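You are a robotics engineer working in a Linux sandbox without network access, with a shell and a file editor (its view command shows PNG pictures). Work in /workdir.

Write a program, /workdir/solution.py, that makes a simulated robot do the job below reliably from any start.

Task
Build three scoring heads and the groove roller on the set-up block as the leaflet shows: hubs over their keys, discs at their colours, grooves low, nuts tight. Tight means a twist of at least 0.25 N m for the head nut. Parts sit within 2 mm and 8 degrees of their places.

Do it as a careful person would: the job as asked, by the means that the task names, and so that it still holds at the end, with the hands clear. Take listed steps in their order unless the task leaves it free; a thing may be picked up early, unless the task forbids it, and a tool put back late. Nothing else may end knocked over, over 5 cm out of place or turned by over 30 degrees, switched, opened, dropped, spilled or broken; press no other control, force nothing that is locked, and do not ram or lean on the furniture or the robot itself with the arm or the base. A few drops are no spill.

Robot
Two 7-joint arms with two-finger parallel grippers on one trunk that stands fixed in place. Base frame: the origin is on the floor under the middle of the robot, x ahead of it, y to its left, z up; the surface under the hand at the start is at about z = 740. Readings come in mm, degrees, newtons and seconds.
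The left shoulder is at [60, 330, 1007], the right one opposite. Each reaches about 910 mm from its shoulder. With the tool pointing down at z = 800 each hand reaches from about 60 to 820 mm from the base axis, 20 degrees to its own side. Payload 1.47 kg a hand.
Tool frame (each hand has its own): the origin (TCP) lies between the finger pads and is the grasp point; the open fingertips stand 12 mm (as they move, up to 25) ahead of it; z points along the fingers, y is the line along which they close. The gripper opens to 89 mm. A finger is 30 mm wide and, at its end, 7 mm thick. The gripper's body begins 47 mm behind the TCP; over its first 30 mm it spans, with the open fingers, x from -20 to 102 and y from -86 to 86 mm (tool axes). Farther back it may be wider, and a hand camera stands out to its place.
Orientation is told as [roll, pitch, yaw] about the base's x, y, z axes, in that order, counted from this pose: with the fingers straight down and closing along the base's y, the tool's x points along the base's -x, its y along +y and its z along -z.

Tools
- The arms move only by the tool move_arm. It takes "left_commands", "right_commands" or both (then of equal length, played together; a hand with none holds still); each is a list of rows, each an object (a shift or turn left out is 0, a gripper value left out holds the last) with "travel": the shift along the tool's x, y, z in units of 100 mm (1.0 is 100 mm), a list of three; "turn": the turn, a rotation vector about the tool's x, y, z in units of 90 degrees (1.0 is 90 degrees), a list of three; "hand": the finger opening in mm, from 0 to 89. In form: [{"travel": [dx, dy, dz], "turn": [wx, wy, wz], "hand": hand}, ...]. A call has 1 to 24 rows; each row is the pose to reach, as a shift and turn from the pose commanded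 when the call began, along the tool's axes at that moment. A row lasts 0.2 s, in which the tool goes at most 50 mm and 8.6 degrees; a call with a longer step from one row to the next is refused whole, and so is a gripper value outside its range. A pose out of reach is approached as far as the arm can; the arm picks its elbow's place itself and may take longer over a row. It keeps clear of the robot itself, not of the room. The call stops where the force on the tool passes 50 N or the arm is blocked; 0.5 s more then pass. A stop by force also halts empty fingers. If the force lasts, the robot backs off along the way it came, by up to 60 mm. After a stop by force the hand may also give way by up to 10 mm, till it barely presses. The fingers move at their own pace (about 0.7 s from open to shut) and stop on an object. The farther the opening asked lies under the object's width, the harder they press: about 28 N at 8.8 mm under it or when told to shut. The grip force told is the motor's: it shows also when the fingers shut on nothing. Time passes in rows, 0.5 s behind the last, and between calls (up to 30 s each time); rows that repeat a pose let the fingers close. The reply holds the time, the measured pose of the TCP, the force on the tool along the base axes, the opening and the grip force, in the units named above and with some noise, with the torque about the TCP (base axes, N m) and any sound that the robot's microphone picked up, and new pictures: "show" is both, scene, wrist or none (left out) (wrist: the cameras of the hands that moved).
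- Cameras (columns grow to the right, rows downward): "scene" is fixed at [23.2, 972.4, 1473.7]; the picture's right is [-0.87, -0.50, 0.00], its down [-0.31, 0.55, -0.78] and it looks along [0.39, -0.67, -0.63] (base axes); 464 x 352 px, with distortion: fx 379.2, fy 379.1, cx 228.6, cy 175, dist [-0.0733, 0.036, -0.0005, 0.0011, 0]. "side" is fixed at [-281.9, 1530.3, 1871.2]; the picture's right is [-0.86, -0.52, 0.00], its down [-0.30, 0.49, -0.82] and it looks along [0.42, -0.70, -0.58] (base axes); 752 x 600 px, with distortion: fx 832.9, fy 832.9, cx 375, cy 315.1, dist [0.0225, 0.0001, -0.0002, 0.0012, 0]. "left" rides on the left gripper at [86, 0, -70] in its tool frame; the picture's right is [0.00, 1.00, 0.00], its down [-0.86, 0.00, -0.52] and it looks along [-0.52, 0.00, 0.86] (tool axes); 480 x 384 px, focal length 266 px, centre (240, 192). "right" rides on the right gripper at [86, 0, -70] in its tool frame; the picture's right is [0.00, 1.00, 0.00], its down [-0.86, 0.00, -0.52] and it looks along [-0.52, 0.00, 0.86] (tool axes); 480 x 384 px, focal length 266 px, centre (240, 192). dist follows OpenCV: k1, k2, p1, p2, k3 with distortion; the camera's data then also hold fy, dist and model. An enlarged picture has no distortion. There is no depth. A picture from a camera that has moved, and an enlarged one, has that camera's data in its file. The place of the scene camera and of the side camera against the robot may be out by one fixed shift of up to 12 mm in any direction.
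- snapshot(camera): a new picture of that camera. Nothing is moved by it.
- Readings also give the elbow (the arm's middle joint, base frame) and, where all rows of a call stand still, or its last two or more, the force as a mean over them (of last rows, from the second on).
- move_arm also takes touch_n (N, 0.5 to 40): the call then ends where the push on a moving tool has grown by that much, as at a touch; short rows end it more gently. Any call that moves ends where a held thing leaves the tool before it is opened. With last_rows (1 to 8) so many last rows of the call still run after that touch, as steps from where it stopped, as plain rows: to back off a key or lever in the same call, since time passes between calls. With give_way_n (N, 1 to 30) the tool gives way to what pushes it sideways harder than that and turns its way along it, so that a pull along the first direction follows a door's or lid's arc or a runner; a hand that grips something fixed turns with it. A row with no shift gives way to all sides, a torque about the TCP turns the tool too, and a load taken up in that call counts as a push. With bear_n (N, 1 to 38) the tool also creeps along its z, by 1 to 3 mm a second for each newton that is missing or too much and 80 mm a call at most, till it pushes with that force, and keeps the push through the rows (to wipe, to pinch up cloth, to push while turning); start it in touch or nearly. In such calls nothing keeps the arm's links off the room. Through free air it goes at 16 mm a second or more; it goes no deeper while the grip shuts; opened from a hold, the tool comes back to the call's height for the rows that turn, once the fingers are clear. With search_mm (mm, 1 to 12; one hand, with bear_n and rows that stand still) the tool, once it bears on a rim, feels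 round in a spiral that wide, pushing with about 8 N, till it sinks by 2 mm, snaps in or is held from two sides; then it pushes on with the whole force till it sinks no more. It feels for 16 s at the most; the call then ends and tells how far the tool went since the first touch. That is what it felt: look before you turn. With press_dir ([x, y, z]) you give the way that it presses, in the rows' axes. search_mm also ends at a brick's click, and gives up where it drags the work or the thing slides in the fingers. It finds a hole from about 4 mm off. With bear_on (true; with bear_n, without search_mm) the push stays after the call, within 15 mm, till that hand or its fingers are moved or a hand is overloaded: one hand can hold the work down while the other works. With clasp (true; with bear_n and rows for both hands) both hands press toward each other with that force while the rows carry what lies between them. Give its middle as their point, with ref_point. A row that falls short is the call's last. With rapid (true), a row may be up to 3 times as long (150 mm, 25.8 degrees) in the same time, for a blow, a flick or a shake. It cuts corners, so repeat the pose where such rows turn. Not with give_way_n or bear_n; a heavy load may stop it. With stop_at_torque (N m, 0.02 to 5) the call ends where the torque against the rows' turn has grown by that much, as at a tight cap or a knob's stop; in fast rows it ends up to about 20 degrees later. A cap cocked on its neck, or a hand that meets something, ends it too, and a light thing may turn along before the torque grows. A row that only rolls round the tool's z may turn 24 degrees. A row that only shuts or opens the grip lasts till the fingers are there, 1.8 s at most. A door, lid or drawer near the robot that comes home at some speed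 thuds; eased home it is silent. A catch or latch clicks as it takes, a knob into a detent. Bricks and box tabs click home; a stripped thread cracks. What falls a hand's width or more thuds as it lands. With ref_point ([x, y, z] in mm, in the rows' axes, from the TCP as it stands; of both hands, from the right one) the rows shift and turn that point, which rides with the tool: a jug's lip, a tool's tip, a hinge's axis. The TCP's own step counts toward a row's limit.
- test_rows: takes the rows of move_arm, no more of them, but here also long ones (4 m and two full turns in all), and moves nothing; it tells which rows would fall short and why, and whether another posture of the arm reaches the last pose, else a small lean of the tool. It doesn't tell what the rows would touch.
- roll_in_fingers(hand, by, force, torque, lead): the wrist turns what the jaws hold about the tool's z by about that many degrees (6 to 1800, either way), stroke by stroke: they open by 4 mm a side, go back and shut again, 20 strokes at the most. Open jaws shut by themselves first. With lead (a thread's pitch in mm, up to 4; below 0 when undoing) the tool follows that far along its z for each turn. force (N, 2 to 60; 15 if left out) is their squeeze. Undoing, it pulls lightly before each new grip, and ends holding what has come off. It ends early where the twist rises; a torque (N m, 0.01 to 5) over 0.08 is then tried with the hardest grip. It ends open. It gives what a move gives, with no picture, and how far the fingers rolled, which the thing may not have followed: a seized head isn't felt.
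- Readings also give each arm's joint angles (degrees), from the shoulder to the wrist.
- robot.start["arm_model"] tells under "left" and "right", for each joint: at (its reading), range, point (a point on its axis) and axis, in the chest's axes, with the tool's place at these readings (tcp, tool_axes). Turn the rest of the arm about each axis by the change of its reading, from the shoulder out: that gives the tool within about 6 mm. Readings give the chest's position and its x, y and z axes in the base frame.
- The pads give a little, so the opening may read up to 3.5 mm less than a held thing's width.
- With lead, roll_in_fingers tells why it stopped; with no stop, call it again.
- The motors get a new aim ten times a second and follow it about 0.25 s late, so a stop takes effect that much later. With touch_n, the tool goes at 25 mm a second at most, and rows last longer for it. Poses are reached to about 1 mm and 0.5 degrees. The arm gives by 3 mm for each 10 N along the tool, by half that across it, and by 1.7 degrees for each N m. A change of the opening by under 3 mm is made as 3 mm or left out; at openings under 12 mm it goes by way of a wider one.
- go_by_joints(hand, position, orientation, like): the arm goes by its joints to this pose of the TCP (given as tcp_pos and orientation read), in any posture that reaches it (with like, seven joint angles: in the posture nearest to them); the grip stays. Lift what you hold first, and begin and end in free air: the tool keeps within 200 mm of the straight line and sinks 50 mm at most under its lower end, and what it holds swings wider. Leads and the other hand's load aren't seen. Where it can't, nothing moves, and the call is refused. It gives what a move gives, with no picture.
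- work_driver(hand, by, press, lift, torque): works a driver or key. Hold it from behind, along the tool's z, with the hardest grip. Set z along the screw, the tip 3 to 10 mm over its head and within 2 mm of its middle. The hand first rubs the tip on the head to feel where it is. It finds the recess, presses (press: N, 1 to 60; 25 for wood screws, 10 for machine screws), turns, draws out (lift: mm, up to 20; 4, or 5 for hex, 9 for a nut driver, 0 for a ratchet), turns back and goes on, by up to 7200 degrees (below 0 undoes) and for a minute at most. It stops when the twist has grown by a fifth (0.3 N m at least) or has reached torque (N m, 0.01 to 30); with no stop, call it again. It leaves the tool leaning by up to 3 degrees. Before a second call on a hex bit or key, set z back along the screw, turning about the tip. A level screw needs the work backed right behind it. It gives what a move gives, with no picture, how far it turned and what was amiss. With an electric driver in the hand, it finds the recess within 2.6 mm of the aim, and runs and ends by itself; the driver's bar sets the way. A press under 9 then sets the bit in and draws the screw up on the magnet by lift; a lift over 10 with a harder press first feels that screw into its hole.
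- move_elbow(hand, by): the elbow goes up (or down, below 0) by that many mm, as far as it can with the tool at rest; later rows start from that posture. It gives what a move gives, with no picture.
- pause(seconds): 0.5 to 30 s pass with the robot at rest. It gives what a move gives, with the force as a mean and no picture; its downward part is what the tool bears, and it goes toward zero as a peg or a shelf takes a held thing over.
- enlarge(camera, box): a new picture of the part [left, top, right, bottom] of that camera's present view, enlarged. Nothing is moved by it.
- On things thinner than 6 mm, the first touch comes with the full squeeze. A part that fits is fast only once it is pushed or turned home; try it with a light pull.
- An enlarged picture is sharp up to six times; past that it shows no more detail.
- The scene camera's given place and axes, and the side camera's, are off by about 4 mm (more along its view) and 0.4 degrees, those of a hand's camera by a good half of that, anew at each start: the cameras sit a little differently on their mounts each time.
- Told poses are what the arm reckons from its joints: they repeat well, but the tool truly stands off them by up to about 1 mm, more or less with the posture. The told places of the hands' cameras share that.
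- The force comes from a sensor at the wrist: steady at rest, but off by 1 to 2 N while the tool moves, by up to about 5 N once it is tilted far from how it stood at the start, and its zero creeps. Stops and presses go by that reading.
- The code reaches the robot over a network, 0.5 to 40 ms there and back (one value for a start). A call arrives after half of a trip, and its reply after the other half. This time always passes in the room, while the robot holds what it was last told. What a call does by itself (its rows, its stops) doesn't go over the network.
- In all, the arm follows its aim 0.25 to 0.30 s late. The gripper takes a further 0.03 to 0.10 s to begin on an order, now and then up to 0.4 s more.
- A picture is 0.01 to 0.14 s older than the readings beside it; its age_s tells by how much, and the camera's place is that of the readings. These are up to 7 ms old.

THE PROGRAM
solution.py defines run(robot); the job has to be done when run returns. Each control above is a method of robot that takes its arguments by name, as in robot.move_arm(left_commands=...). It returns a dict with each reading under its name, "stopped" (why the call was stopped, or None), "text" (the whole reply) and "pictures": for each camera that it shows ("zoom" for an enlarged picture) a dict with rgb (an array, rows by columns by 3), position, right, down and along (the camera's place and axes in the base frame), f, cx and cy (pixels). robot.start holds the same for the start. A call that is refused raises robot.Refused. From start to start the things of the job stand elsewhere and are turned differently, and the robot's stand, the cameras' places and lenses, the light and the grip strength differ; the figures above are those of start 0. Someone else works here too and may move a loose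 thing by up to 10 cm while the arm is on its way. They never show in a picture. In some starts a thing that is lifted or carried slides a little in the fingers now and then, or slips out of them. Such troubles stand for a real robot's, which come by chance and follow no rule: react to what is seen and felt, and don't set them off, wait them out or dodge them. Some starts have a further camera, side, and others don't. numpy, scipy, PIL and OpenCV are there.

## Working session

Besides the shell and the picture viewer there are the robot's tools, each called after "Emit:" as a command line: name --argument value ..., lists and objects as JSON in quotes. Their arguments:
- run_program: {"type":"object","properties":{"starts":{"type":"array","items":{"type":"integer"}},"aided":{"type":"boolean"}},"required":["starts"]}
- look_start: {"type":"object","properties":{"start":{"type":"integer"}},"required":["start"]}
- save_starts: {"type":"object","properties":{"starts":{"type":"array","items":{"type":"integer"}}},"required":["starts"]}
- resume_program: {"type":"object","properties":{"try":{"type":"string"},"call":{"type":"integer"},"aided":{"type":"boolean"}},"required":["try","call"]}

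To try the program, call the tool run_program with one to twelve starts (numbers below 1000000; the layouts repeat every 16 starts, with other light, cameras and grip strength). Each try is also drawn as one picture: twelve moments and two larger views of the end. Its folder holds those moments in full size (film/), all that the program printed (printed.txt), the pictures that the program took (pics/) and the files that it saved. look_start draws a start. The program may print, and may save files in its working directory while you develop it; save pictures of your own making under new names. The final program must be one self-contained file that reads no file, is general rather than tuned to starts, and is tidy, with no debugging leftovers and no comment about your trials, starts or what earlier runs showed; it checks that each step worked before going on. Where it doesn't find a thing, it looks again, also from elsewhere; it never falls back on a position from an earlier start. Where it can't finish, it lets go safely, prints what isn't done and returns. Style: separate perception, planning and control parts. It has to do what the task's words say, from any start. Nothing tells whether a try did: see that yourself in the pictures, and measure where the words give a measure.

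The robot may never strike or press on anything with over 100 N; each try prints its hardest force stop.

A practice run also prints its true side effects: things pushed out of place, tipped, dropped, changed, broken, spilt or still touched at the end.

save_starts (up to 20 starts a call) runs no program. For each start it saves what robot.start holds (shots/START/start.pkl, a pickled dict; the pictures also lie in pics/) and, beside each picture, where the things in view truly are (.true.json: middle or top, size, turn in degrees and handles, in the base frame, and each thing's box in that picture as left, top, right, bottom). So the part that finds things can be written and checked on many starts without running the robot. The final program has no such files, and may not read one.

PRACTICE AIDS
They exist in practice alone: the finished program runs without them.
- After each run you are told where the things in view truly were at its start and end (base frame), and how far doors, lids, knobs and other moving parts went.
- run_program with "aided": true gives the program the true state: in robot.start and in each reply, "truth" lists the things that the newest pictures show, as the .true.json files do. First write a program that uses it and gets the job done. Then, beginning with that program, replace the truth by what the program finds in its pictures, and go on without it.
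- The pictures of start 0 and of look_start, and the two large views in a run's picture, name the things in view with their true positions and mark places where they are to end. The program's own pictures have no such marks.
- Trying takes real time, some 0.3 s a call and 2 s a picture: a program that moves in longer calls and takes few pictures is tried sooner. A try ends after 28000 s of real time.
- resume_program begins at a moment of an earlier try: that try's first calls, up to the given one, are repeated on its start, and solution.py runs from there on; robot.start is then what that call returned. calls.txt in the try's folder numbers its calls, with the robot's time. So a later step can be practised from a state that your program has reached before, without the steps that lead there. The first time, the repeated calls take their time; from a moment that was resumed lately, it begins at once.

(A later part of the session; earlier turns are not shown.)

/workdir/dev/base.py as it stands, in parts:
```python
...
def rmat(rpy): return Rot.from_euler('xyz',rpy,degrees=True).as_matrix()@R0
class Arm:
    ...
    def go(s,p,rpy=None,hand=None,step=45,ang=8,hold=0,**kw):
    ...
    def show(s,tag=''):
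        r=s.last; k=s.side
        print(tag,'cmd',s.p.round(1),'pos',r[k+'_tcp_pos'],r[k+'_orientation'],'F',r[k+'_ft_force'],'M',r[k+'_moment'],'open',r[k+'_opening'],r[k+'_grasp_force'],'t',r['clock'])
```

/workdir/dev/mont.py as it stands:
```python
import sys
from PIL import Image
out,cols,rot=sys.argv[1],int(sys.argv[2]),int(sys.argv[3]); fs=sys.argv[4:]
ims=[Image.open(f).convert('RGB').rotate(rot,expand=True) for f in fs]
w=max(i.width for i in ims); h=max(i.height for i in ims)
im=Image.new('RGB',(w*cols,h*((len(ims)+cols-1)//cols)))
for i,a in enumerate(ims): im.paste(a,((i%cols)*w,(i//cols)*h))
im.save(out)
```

View /tmp/m_w1.png

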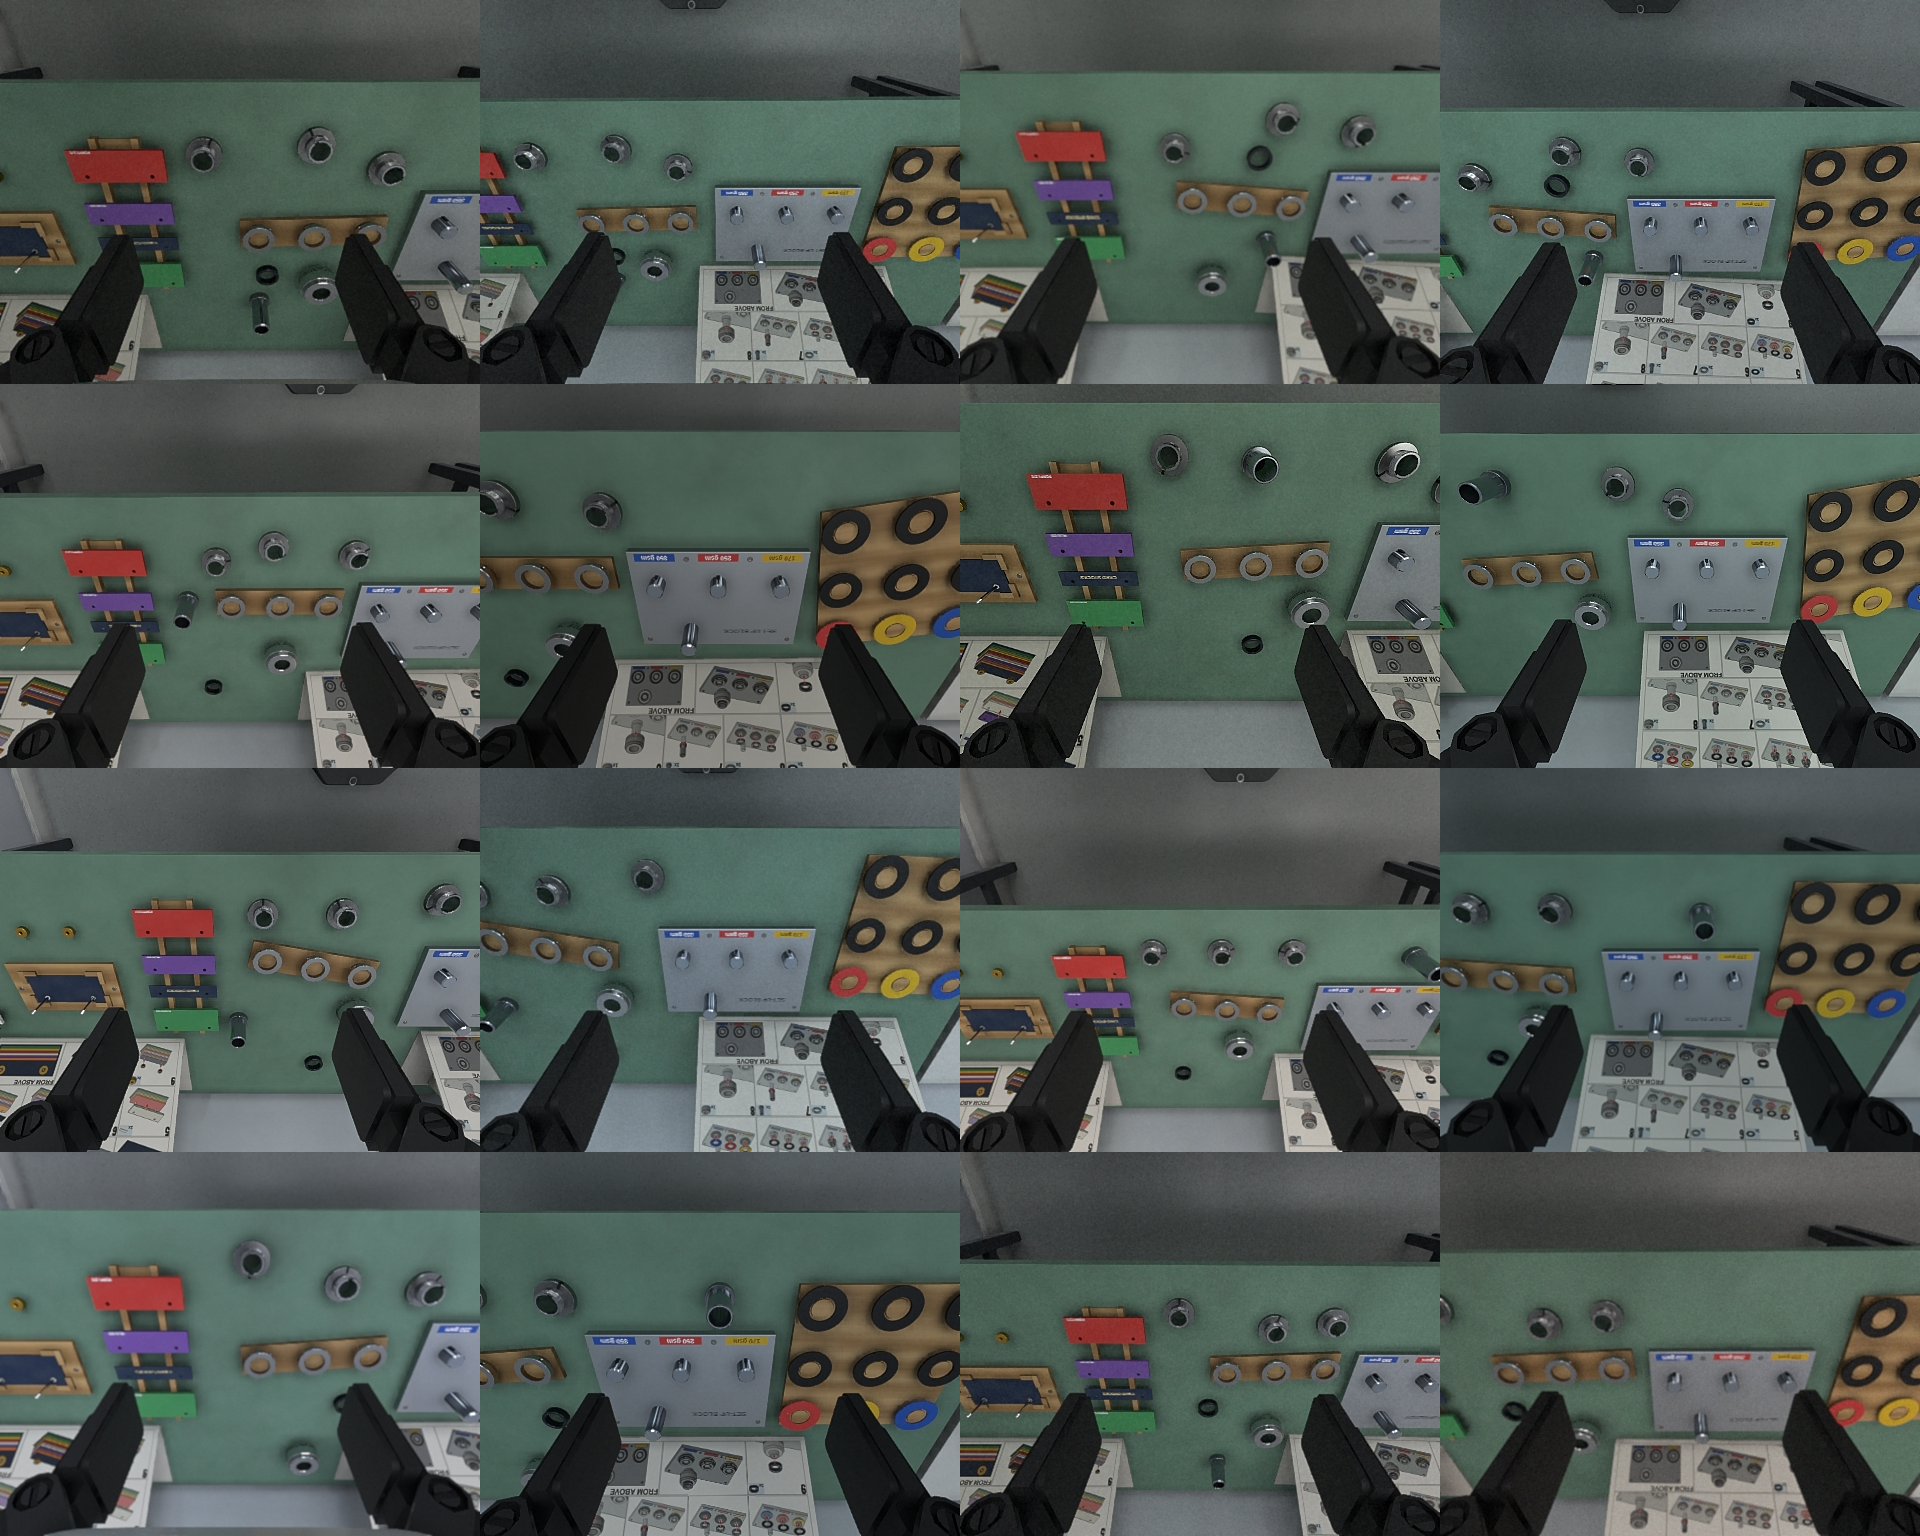

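```bash
cd /workdir; cat >> dev/base.py <<'E'
def proj(pic,P):
    d=np.array(P,float)-pic['position']
    z=d@pic['along']; return np.array([pic['cx']+pic['f']*(d@pic['right'])/z, pic['cy']+pic['f']*(d@pic['down'])/z]),z
def campose(arm):
    r=arm.last; p=np.array(r[arm.side+'_tcp_pos']); R=rmat(r[arm.side+'_orientation'])
    return dict(position=p+R@[86,0,-70],right=R@[0,1,0],down=R@[-.856,0,-.517],along=R@[-.517,0,.856],f=266.5,cx=240,cy=192)
def zoom(arm,P,half):
    pic=campose(arm)
    uv,z=proj(pic,P); h=min(192,max(32,half*pic['f']/z)); w=h*1.25
    u=np.clip(uv[0],w,480-w); v=np.clip(uv[1],h,384-h)
    return arm.robot.enlarge(camera=arm.side,box=[int(u-w),int(v-h),int(u+w),int(v+h)])['pictures']['zoom']
E
cat dev/base.py > solution.py; cat >> solution.py <<'E'
def run(robot):
    L=Arm(robot,'left'); R=Arm(robot,'right')
    out={}
    def views(A,name,P,half,yaw=0,pitch=-8,set_=((12,150),(35,150),(58,190))):
        Rm=rmat([0,pitch,yaw]); P=np.array(P,float)
        for a,d in set_:
            a=np.radians(a); y=np.radians(yaw)
            cam=P+d*np.array([-np.sin(a)*np.cos(y),-np.sin(a)*np.sin(y),np.cos(a)])
            t=cam-Rm@[86,0,-70]
            if t[2]<835:
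                d2=d+(835-t[2])/np.cos(a); cam=P+(cam-P)*d2/d; t=cam-Rm@[86,0,-70]
            A.go(t,[0,pitch,yaw],hold=2); A.show(name)
            out.setdefault(name,[]).append(zoom(A,P,half))
    views(L,'peg',[555,228,765],22,yaw=10)
    views(L,'tall',[632,188,780],36,yaw=10,set_=((12,150),(35,150),(55,190)))
    views(L,'block',[570,228,752],130,yaw=10,set_=((8,300),(35,320)))
    views(L,'disc',[619,445,758],42,yaw=30)
    views(L,'washer',[521,439,759],42,yaw=30)
    views(L,'sleeve',[437,140,773],45,yaw=0,set_=((12,180),(35,180),(58,200)))
    views(L,'hub',[403,60,754],33,yaw=0)
    L.go([400,250,1000],[0,0,0])
    views(R,'nut',[563,6,761],33,yaw=0)
    views(R,'hub2',[470,-59,754],33,yaw=0)
    views(R,'roller',[656,-142,760],45,yaw=0)
    views(R,'collar',[695,-237,746],28,yaw=0)
    pickle.dump(out,open('views.pkl','wb'))
    L.go([400,280,800],[0,0,20])
    for h in (89,75,69,65,51,42,32,15):
        L.go([400,280,772],hand=h,hold=5)
        r=L.go([400,280,735],touch_n=3,step=2); L.show('touch %d'%h)
        L.last=robot.pause(seconds=0.5); L.show('   ')
        L.go([400,280,772])
    print(r['text'])
E
```

```text
(no output)
```

Emit:
run_program --starts '[0]'

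```text
start 0: the program ran to its end; ended at 105 s after 98 calls; force stops 0; side effects: none; picture: runs/005_start0/film.png
truly, at the start (base frame, mm): head hub middle [403.0, 60.0, 754.0], turned -109.0 degrees; head washer middle [412.0, 629.0, 759.0], turned -87.0 degrees; yellow head disc middle [613.0, 543.0, 758.0], turned -87.0 degrees; head washer middle [418.0, 531.0, 759.0], turned -87.0 degrees; head hub middle [470.0, -59.0, 754.0], turned 20.0 degrees; head washer middle [423.0, 433.0, 759.0], turned -87.0 degrees; red head disc middle [619.0, 445.0, 758.0], turned -17.0 degrees; head washer middle [510.0, 635.0, 759.0], turned -87.0 degrees; head hub middle [428.0, -138.0, 754.0], turned 105.0 degrees; head washer middle [516.0, 537.0, 759.0], turned -87.0 degrees; blue head disc middle [608.0, 640.0, 758.0], turned 53.0 degrees; head washer middle [521.0, 439.0, 759.0], turned -87.0 degrees; bearing sleeve middle [437.0, 140.0, 773.0], turned -160.0 degrees; groove roller middle [656.0, -142.0, 760.0], turned 128.0 degrees; end collar middle [695.0, -237.0, 746.0], turned -58.0 degrees; head nut middle [563.0, 6.0, 761.0], turned -94.0 degrees
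truly, at the end (base frame, mm): head hub middle [403.0, 60.0, 754.0], turned -109.0 degrees; head washer middle [412.0, 629.0, 759.0], turned -87.0 degrees; yellow head disc middle [613.0, 543.0, 758.0], turned -87.0 degrees; head washer middle [418.0, 531.0, 759.0], turned -87.0 degrees; head hub middle [470.0, -59.0, 754.0], turned 20.0 degrees; head washer middle [423.0, 433.0, 759.0], turned -87.0 degrees; red head disc middle [619.0, 445.0, 758.0], turned -17.0 degrees; head washer middle [510.0, 635.0, 759.0], turned -87.0 degrees; head hub middle [428.0, -138.0, 754.0], turned 105.0 degrees; head washer middle [516.0, 537.0, 759.0], turned -87.0 degrees; blue head disc middle [608.0, 640.0, 758.0], turned 53.0 degrees; head washer middle [521.0, 439.0, 759.0], turned -87.0 degrees; bearing sleeve middle [437.0, 140.0, 773.0], turned -160.0 degrees; groove roller middle [656.0, -142.0, 760.0], turned 128.0 degrees; end collar middle [695.0, -237.0, 746.0], turned -58.0 degrees; head nut middle [563.0, 6.0, 761.0], turned -94.0 degrees
 cmd [400.2 279.9 762.9] pos [400.2, 279.9, 762.9] [0.0, -0.1, 20.1] F [-0.7, -0.4, -0.2] M [0.06, -0.1, -0.01] open 50.7 0.1 t 87.1
    cmd [400.2 279.9 762.9] pos [400.1, 279.9, 762.8] [0.0, -0.2, 20.1] F [-0.6, -0.4, -0.1] M [0.05, -0.09, -0.01] open 50.7 0.1 t 88.2
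stopped stopped in row 6 (left hand): the force on the tool changed by as much as was asked; the commanded pose now lies on the row's line, as far along as the tool got
touch 42 cmd [399.6 279.7 764.2] pos [399.6, 279.7, 764.2] [0.1, -0.1, 20.0] F [-0.2, -0.1, 0.7] M [0.01, -0.01, 0.0] open 42.1 0.0 t 92.7
    cmd [399.6 279.7 764.2] pos [399.5, 279.7, 764.2] [0.1, -0.2, 20.1] F [-0.2, -0.1, 0.3] M [0.0, -0.03, -0.01] open 42.1 0.0 t 93.7
stopped stopped in row 6 (left hand): the force on the tool changed by as much as was asked; the commanded pose now lies on the row's line, as far along as the tool got
touch 32 cmd [400.2 280.4 765. ] pos [400.2, 280.4, 765.0] [0.1, -0.1, 20.0] F [-0.6, -0.4, 0.2] M [0.06, -0.08, -0.01] open 32.0 0.0 t 98.1
    cmd [400.2 280.4 765. ] pos [400.1, 280.4, 764.9] [0.1, -0.2, 20.1] F [-0.8, -0.7, 0.3] M [0.09, -0.13, -0.01] open 32.0 0.0 t 99.1
stopped stopped in row 5 (left hand): the force on the tool changed by as much as was asked; the commanded pose now lies on the row's line, as far along as the tool got
touch 15 cmd [399.8 280.6 765.6] pos [399.8, 280.6, 765.6] [0.1, -0.2, 20.0] F [-0.3, -0.1, 0.2] M [0.0, -0.02, 0.0] open 14.8 0.0 t 103.5
    cmd [399.8 280.6 765.6] pos [399.8, 280.6, 765.6] [0.1, -0.2, 20.1] F [-0.3, -0.3, 0.2] M [0.04, -0.04, 0.0] open 14.8 0.1 t 104.5
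clock: 103.5
left_tcp_pos: [399.8, 280.6, 765.6]
left_orientation: [0.1, -0.2, 20.0]
left_ft_force: [-0.3, -0.1, 0.2]
left_moment: [0.0, -0.02, 0.0]
left_opening: 14.8
left_grasp_force: 0.0
left_joint angles: [32.1, 2.3, -23.4, 155.2, 2.0, 22.6, -153.0]
left_elbow: [122.1, 316.0, 1298.0]
right_tcp_pos: [555.6, -236.5, 835.2]
right_orientation: [0.0, -8.0, 0.1]
right_ft_force: [0.0, 0.5, 0.1]
right_moment: [-0.08, 0.02, 0.0]
right_opening: 88.9
right_grasp_force: 0.0
right_joint angles: [13.0, 12.7, -1.9, 127.2, -2.1, 32.3, -167.3]
right_elbow: [172.9, -305.9, 1281.0]
left joints allow a turn about the tool's z of: [20.0, -330.0]
chest position: [0.1, -0.1, 1007.2]
chest axes: [[1.0, 0.0, 0.0], [0.0, 1.0, 0.0], [0.0, 0.0, 1.0]]
stopped in row 5 (left hand): the force on the tool changed by as much as was asked; the commanded pose now lies on the row's line, as far along as the tool got
```

```bash
cd /workdir; grep -v '^stopped' runs/005_start0/printed.txt | head -48; ls runs/005_start0; cd runs/005_start0/pics;  python3 /workdir/dev/mont.py /tmp/a.png 4 180 $(ls *zoom.png | head -16); python3 /workdir/dev/mont.py /tmp/b.png 4 180 $(ls *zoom.png | tail -16)
```

```text
peg cmd [617.8 239.1 854.4] pos [617.3, 239.2, 854.4] [0.0, -7.9, 10.0] F [-0.3, -0.2, 0.3] M [0.01, -0.04, 0.0] open 88.9 0.1 t 2.6
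peg cmd [560.6 229.  835. ] pos [560.8, 229.1, 835.4] [-0.1, -7.9, 10.0] F [-0.1, -0.2, 0.5] M [0.03, -0.01, 0.0] open 88.9 0.1 t 4.0
peg cmd [447.8 209.1 835. ] pos [447.6, 209.3, 834.7] [-0.1, -7.9, 10.0] F [-0.4, 0.0, 0.2] M [-0.01, -0.05, -0.01] open 88.9 0.0 t 5.6
tall cmd [694.8 199.1 869.4] pos [694.1, 199.2, 869.2] [0.0, -7.8, 10.0] F [-0.2, 0.2, 0.0] M [-0.03, -0.03, -0.02] open 88.9 0.1 t 7.8
tall cmd [640.7 189.5 845.5] pos [640.5, 189.8, 845.8] [-0.1, -7.9, 10.0] F [0.1, -0.3, -0.3] M [0.05, 0.0, 0.0] open 88.9 0.1 t 9.2
tall cmd [567.4 176.6 835. ] pos [567.1, 177.1, 834.7] [-0.1, -7.9, 10.0] F [-0.2, -0.6, -0.2] M [0.09, -0.04, 0.01] open 88.9 0.1 t 10.6
block cmd [622.3 237.2 991.7] pos [622.3, 237.3, 992.1] [-0.1, -7.9, 10.0] F [-0.6, -0.4, 0.1] M [0.06, -0.09, -0.01] open 88.9 0.0 t 12.3
block cmd [482.7 212.6 956.8] pos [482.4, 213.2, 956.9] [-0.1, -8.1, 10.0] F [-0.2, -0.2, -0.3] M [0.03, -0.03, 0.0] open 88.9 0.1 t 14.1
disc cmd [674.2 476.9 847.4] pos [674.1, 477.2, 847.6] [0.1, -8.1, 29.9] F [-0.1, -0.2, -0.1] M [0.04, -0.01, 0.0] open 88.9 0.1 t 16.7
disc cmd [619.7 445.4 835. ] pos [619.2, 445.3, 835.0] [0.1, -8.1, 29.9] F [-0.7, -0.2, -0.2] M [0.02, -0.11, -0.01] open 88.9 0.0 t 18.1
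disc cmd [515. 385. 835.] pos [515.1, 384.6, 835.0] [0.1, -8.1, 29.9] F [-0.7, -0.6, 0.4] M [0.08, -0.09, -0.01] open 88.9 0.1 t 19.7
washer cmd [576.2 470.9 848.4] pos [575.8, 471.6, 847.8] [0.1, -8.1, 29.9] F [-0.2, -0.2, 0.1] M [0.03, -0.02, 0.0] open 88.9 0.0 t 21.3
washer cmd [522.3 439.8 835. ] pos [522.7, 439.4, 834.8] [0.1, -8.1, 29.9] F [-0.3, -0.4, -0.5] M [0.06, -0.05, 0.0] open 88.9 0.0 t 22.7
washer cmd [418.4 379.8 835. ] pos [418.1, 380.0, 834.8] [0.1, -8.1, 29.9] F [0.2, 0.1, 0.0] M [-0.02, 0.04, -0.01] open 88.9 0.0 t 24.3
sleeve cmd [494.5 140.  891.7] pos [493.9, 139.7, 891.8] [0.1, -7.9, 0.2] F [-0.4, 0.2, -0.2] M [-0.04, -0.06, -0.01] open 88.9 0.1 t 26.5
sleeve cmd [428.7 140.  863.1] pos [428.1, 140.6, 863.4] [0.1, -7.9, 0.2] F [-0.5, -0.2, -0.2] M [0.03, -0.07, -0.01] open 88.9 0.2 t 27.9
sleeve cmd [340.9 140.  835. ] pos [340.9, 140.2, 834.5] [0.1, -7.9, 0.2] F [0.1, 0.0, 0.3] M [0.0, 0.03, -0.01] open 88.9 0.0 t 29.4
hub cmd [466.7  60.  843.4] pos [466.6, 60.2, 842.9] [0.1, -7.9, 0.2] F [0.2, 0.1, 0.2] M [-0.03, 0.03, -0.01] open 88.9 0.0 t 31.2
hub cmd [401.  60. 835.] pos [401.0, 60.4, 834.3] [0.1, -8.1, 0.1] F [0.0, -0.1, 0.0] M [0.01, 0.0, -0.01] open 88.9 0.1 t 32.6
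hub cmd [276.5  60.  835. ] pos [276.5, 60.2, 834.9] [0.1, -8.1, 0.1] F [0.1, -0.3, 0.0] M [0.04, 0.02, 0.0] open 88.9 0.0 t 34.2
nut cmd [626.7   6.  850.4] pos [626.8, 6.0, 850.0] [-0.1, -7.8, 0.3] F [-0.3, 0.1, 0.1] M [-0.03, -0.04, 0.0] open 88.9 0.1 t 38.8
nut cmd [565.9   6.  835. ] pos [565.8, 6.1, 834.6] [-0.1, -7.9, 0.3] F [-0.1, 0.5, 0.3] M [-0.07, 0.0, -0.01] open 88.9 0.1 t 40.2
nut cmd [447.7   6.  835. ] pos [447.3, 5.8, 835.0] [0.0, -7.9, 0.3] F [0.0, 0.5, 0.1] M [-0.08, 0.01, 0.0] open 88.9 0.0 t 41.8
hub2 cmd [533.7 -59.  843.4] pos [533.4, -58.5, 843.3] [0.0, -7.8, 0.3] F [-0.2, 0.4, 0.1] M [-0.07, -0.02, 0.0] open 88.9 0.0 t 43.4
hub2 cmd [468. -59. 835.] pos [467.5, -58.8, 834.9] [0.0, -7.9, 0.3] F [0.0, 0.7, 0.2] M [-0.1, 0.01, -0.01] open 88.9 0.0 t 44.7
hub2 cmd [343.5 -59.  835. ] pos [343.3, -59.3, 835.3] [0.0, -7.9, 0.3] F [0.0, 0.0, 0.4] M [0.0, 0.01, 0.01] open 88.9 0.1 t 46.3
roller cmd [ 719.7 -142.   849.4] pos [719.7, -141.7, 849.5] [0.0, -7.8, 0.3] F [-0.1, 0.4, 0.2] M [-0.07, 0.02, 0.0] open 88.9 0.0 t 49.1
roller cmd [ 658.2 -142.   835. ] pos [657.6, -141.7, 834.8] [-0.1, -8.0, 0.1] F [0.1, 0.6, 0.4] M [-0.1, 0.04, 0.0] open 88.9 0.1 t 50.5
roller cmd [ 539.1 -142.   835. ] pos [538.4, -141.3, 835.2] [0.0, -8.0, 0.1] F [0.0, 0.7, 0.5] M [-0.11, 0.03, 0.0] open 88.9 0.1 t 52.1
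collar cmd [ 758.7 -237.   835.4] pos [758.5, -237.1, 836.0] [0.0, -8.0, 0.1] F [0.0, 0.4, -0.1] M [-0.07, 0.01, 0.0] open 88.9 0.0 t 54.3
collar cmd [ 687.4 -237.   835. ] pos [687.4, -236.6, 835.0] [0.0, -8.0, 0.1] F [0.0, 0.3, -0.1] M [-0.06, 0.02, 0.0] open 88.9 0.1 t 55.7
collar cmd [ 555.7 -237.   835. ] pos [555.7, -236.5, 835.1] [0.0, -8.0, 0.1] F [0.2, 0.7, 0.5] M [-0.11, 0.05, -0.01] open 88.9 0.1 t 57.3
touch 89 cmd [400.2 280.3 752.4] pos [400.2, 280.3, 752.4] [0.0, -0.1, 20.1] F [-0.7, -0.3, 0.7] M [0.06, -0.09, -0.01] open 88.9 0.1 t 63.6
    cmd [400.2 280.3 752.4] pos [400.2, 280.3, 752.4] [0.0, -0.1, 20.1] F [-0.4, -0.2, 0.4] M [0.02, -0.06, -0.01] open 88.9 0.0 t 64.6
touch 75 cmd [400.  279.6 757.5] pos [400.0, 279.6, 757.5] [0.0, -0.1, 20.0] F [-0.2, -0.3, 1.1] M [0.03, -0.04, 0.0] open 74.9 0.1 t 69.8
    cmd [400.  279.6 757.5] pos [399.9, 279.6, 757.5] [0.0, -0.1, 20.1] F [0.0, -0.5, 0.9] M [0.05, -0.01, -0.01] open 74.9 0.0 t 70.8
touch 69 cmd [400.1 280.4 759.2] pos [400.1, 280.4, 759.2] [0.0, -0.1, 20.0] F [-0.3, -0.1, 0.3] M [0.02, -0.05, -0.01] open 68.6 0.1 t 75.8
    cmd [400.1 280.4 759.2] pos [400.0, 280.4, 759.1] [0.0, -0.1, 20.1] F [-0.3, 0.2, 0.4] M [-0.02, -0.06, 0.0] open 68.6 0.0 t 76.8
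touch 65 cmd [400.1 280.1 760.1] pos [400.1, 280.1, 760.1] [0.0, -0.1, 20.1] F [-0.4, 0.0, 1.2] M [0.05, -0.02, -0.02] open 64.7 0.1 t 81.5
    cmd [400.1 280.1 760.1] pos [400.1, 280.1, 760.1] [0.0, -0.1, 20.1] F [-0.2, -0.3, 0.6] M [0.06, -0.04, 0.0] open 64.7 0.0 t 82.5
touch 51 cmd [400.2 279.9 762.9] pos [400.2, 279.9, 762.9] [0.0, -0.1, 20.1] F [-0.7, -0.4, -0.2] M [0.06, -0.1, -0.01] open 50.7 0.1 t 87.1
    cmd [400.2 279.9 762.9] pos [400.1, 279.9, 762.8] [0.0, -0.2, 20.1] F [-0.6, -0.4, -0.1] M [0.05, -0.09, -0.01] open 50.7 0.1 t 88.2
touch 42 cmd [399.6 279.7 764.2] pos [399.6, 279.7, 764.2] [0.1, -0.1, 20.0] F [-0.2, -0.1, 0.7] M [0.01, -0.01, 0.0] open 42.1 0.0 t 92.7
    cmd [399.6 279.7 764.2] pos [399.5, 279.7, 764.2] [0.1, -0.2, 20.1] F [-0.2, -0.1, 0.3] M [0.0, -0.03, -0.01] open 42.1 0.0 t 93.7
touch 32 cmd [400.2 280.4 765. ] pos [400.2, 280.4, 765.0] [0.1, -0.1, 20.0] F [-0.6, -0.4, 0.2] M [0.06, -0.08, -0.01] open 32.0 0.0 t 98.1
    cmd [400.2 280.4 765. ] pos [400.1, 280.4, 764.9] [0.1, -0.2, 20.1] F [-0.8, -0.7, 0.3] M [0.09, -0.13, -0.01] open 32.0 0.0 t 99.1
touch 15 cmd [399.8 280.6 765.6] pos [399.8, 280.6, 765.6] [0.1, -0.2, 20.0] F [-0.3, -0.1, 0.2] M [0.0, -0.02, 0.0] open 14.8 0.0 t 103.5
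    cmd [399.8 280.6 765.6] pos [399.8, 280.6, 765.6] [0.1, -0.2, 20.1] F [-0.3, -0.3, 0.2] M [0.04, -0.04, 0.0] open 14.8 0.1 t 104.5
calls.txt
film
film.png
pics
printed.txt
solution.py
views.pkl
```

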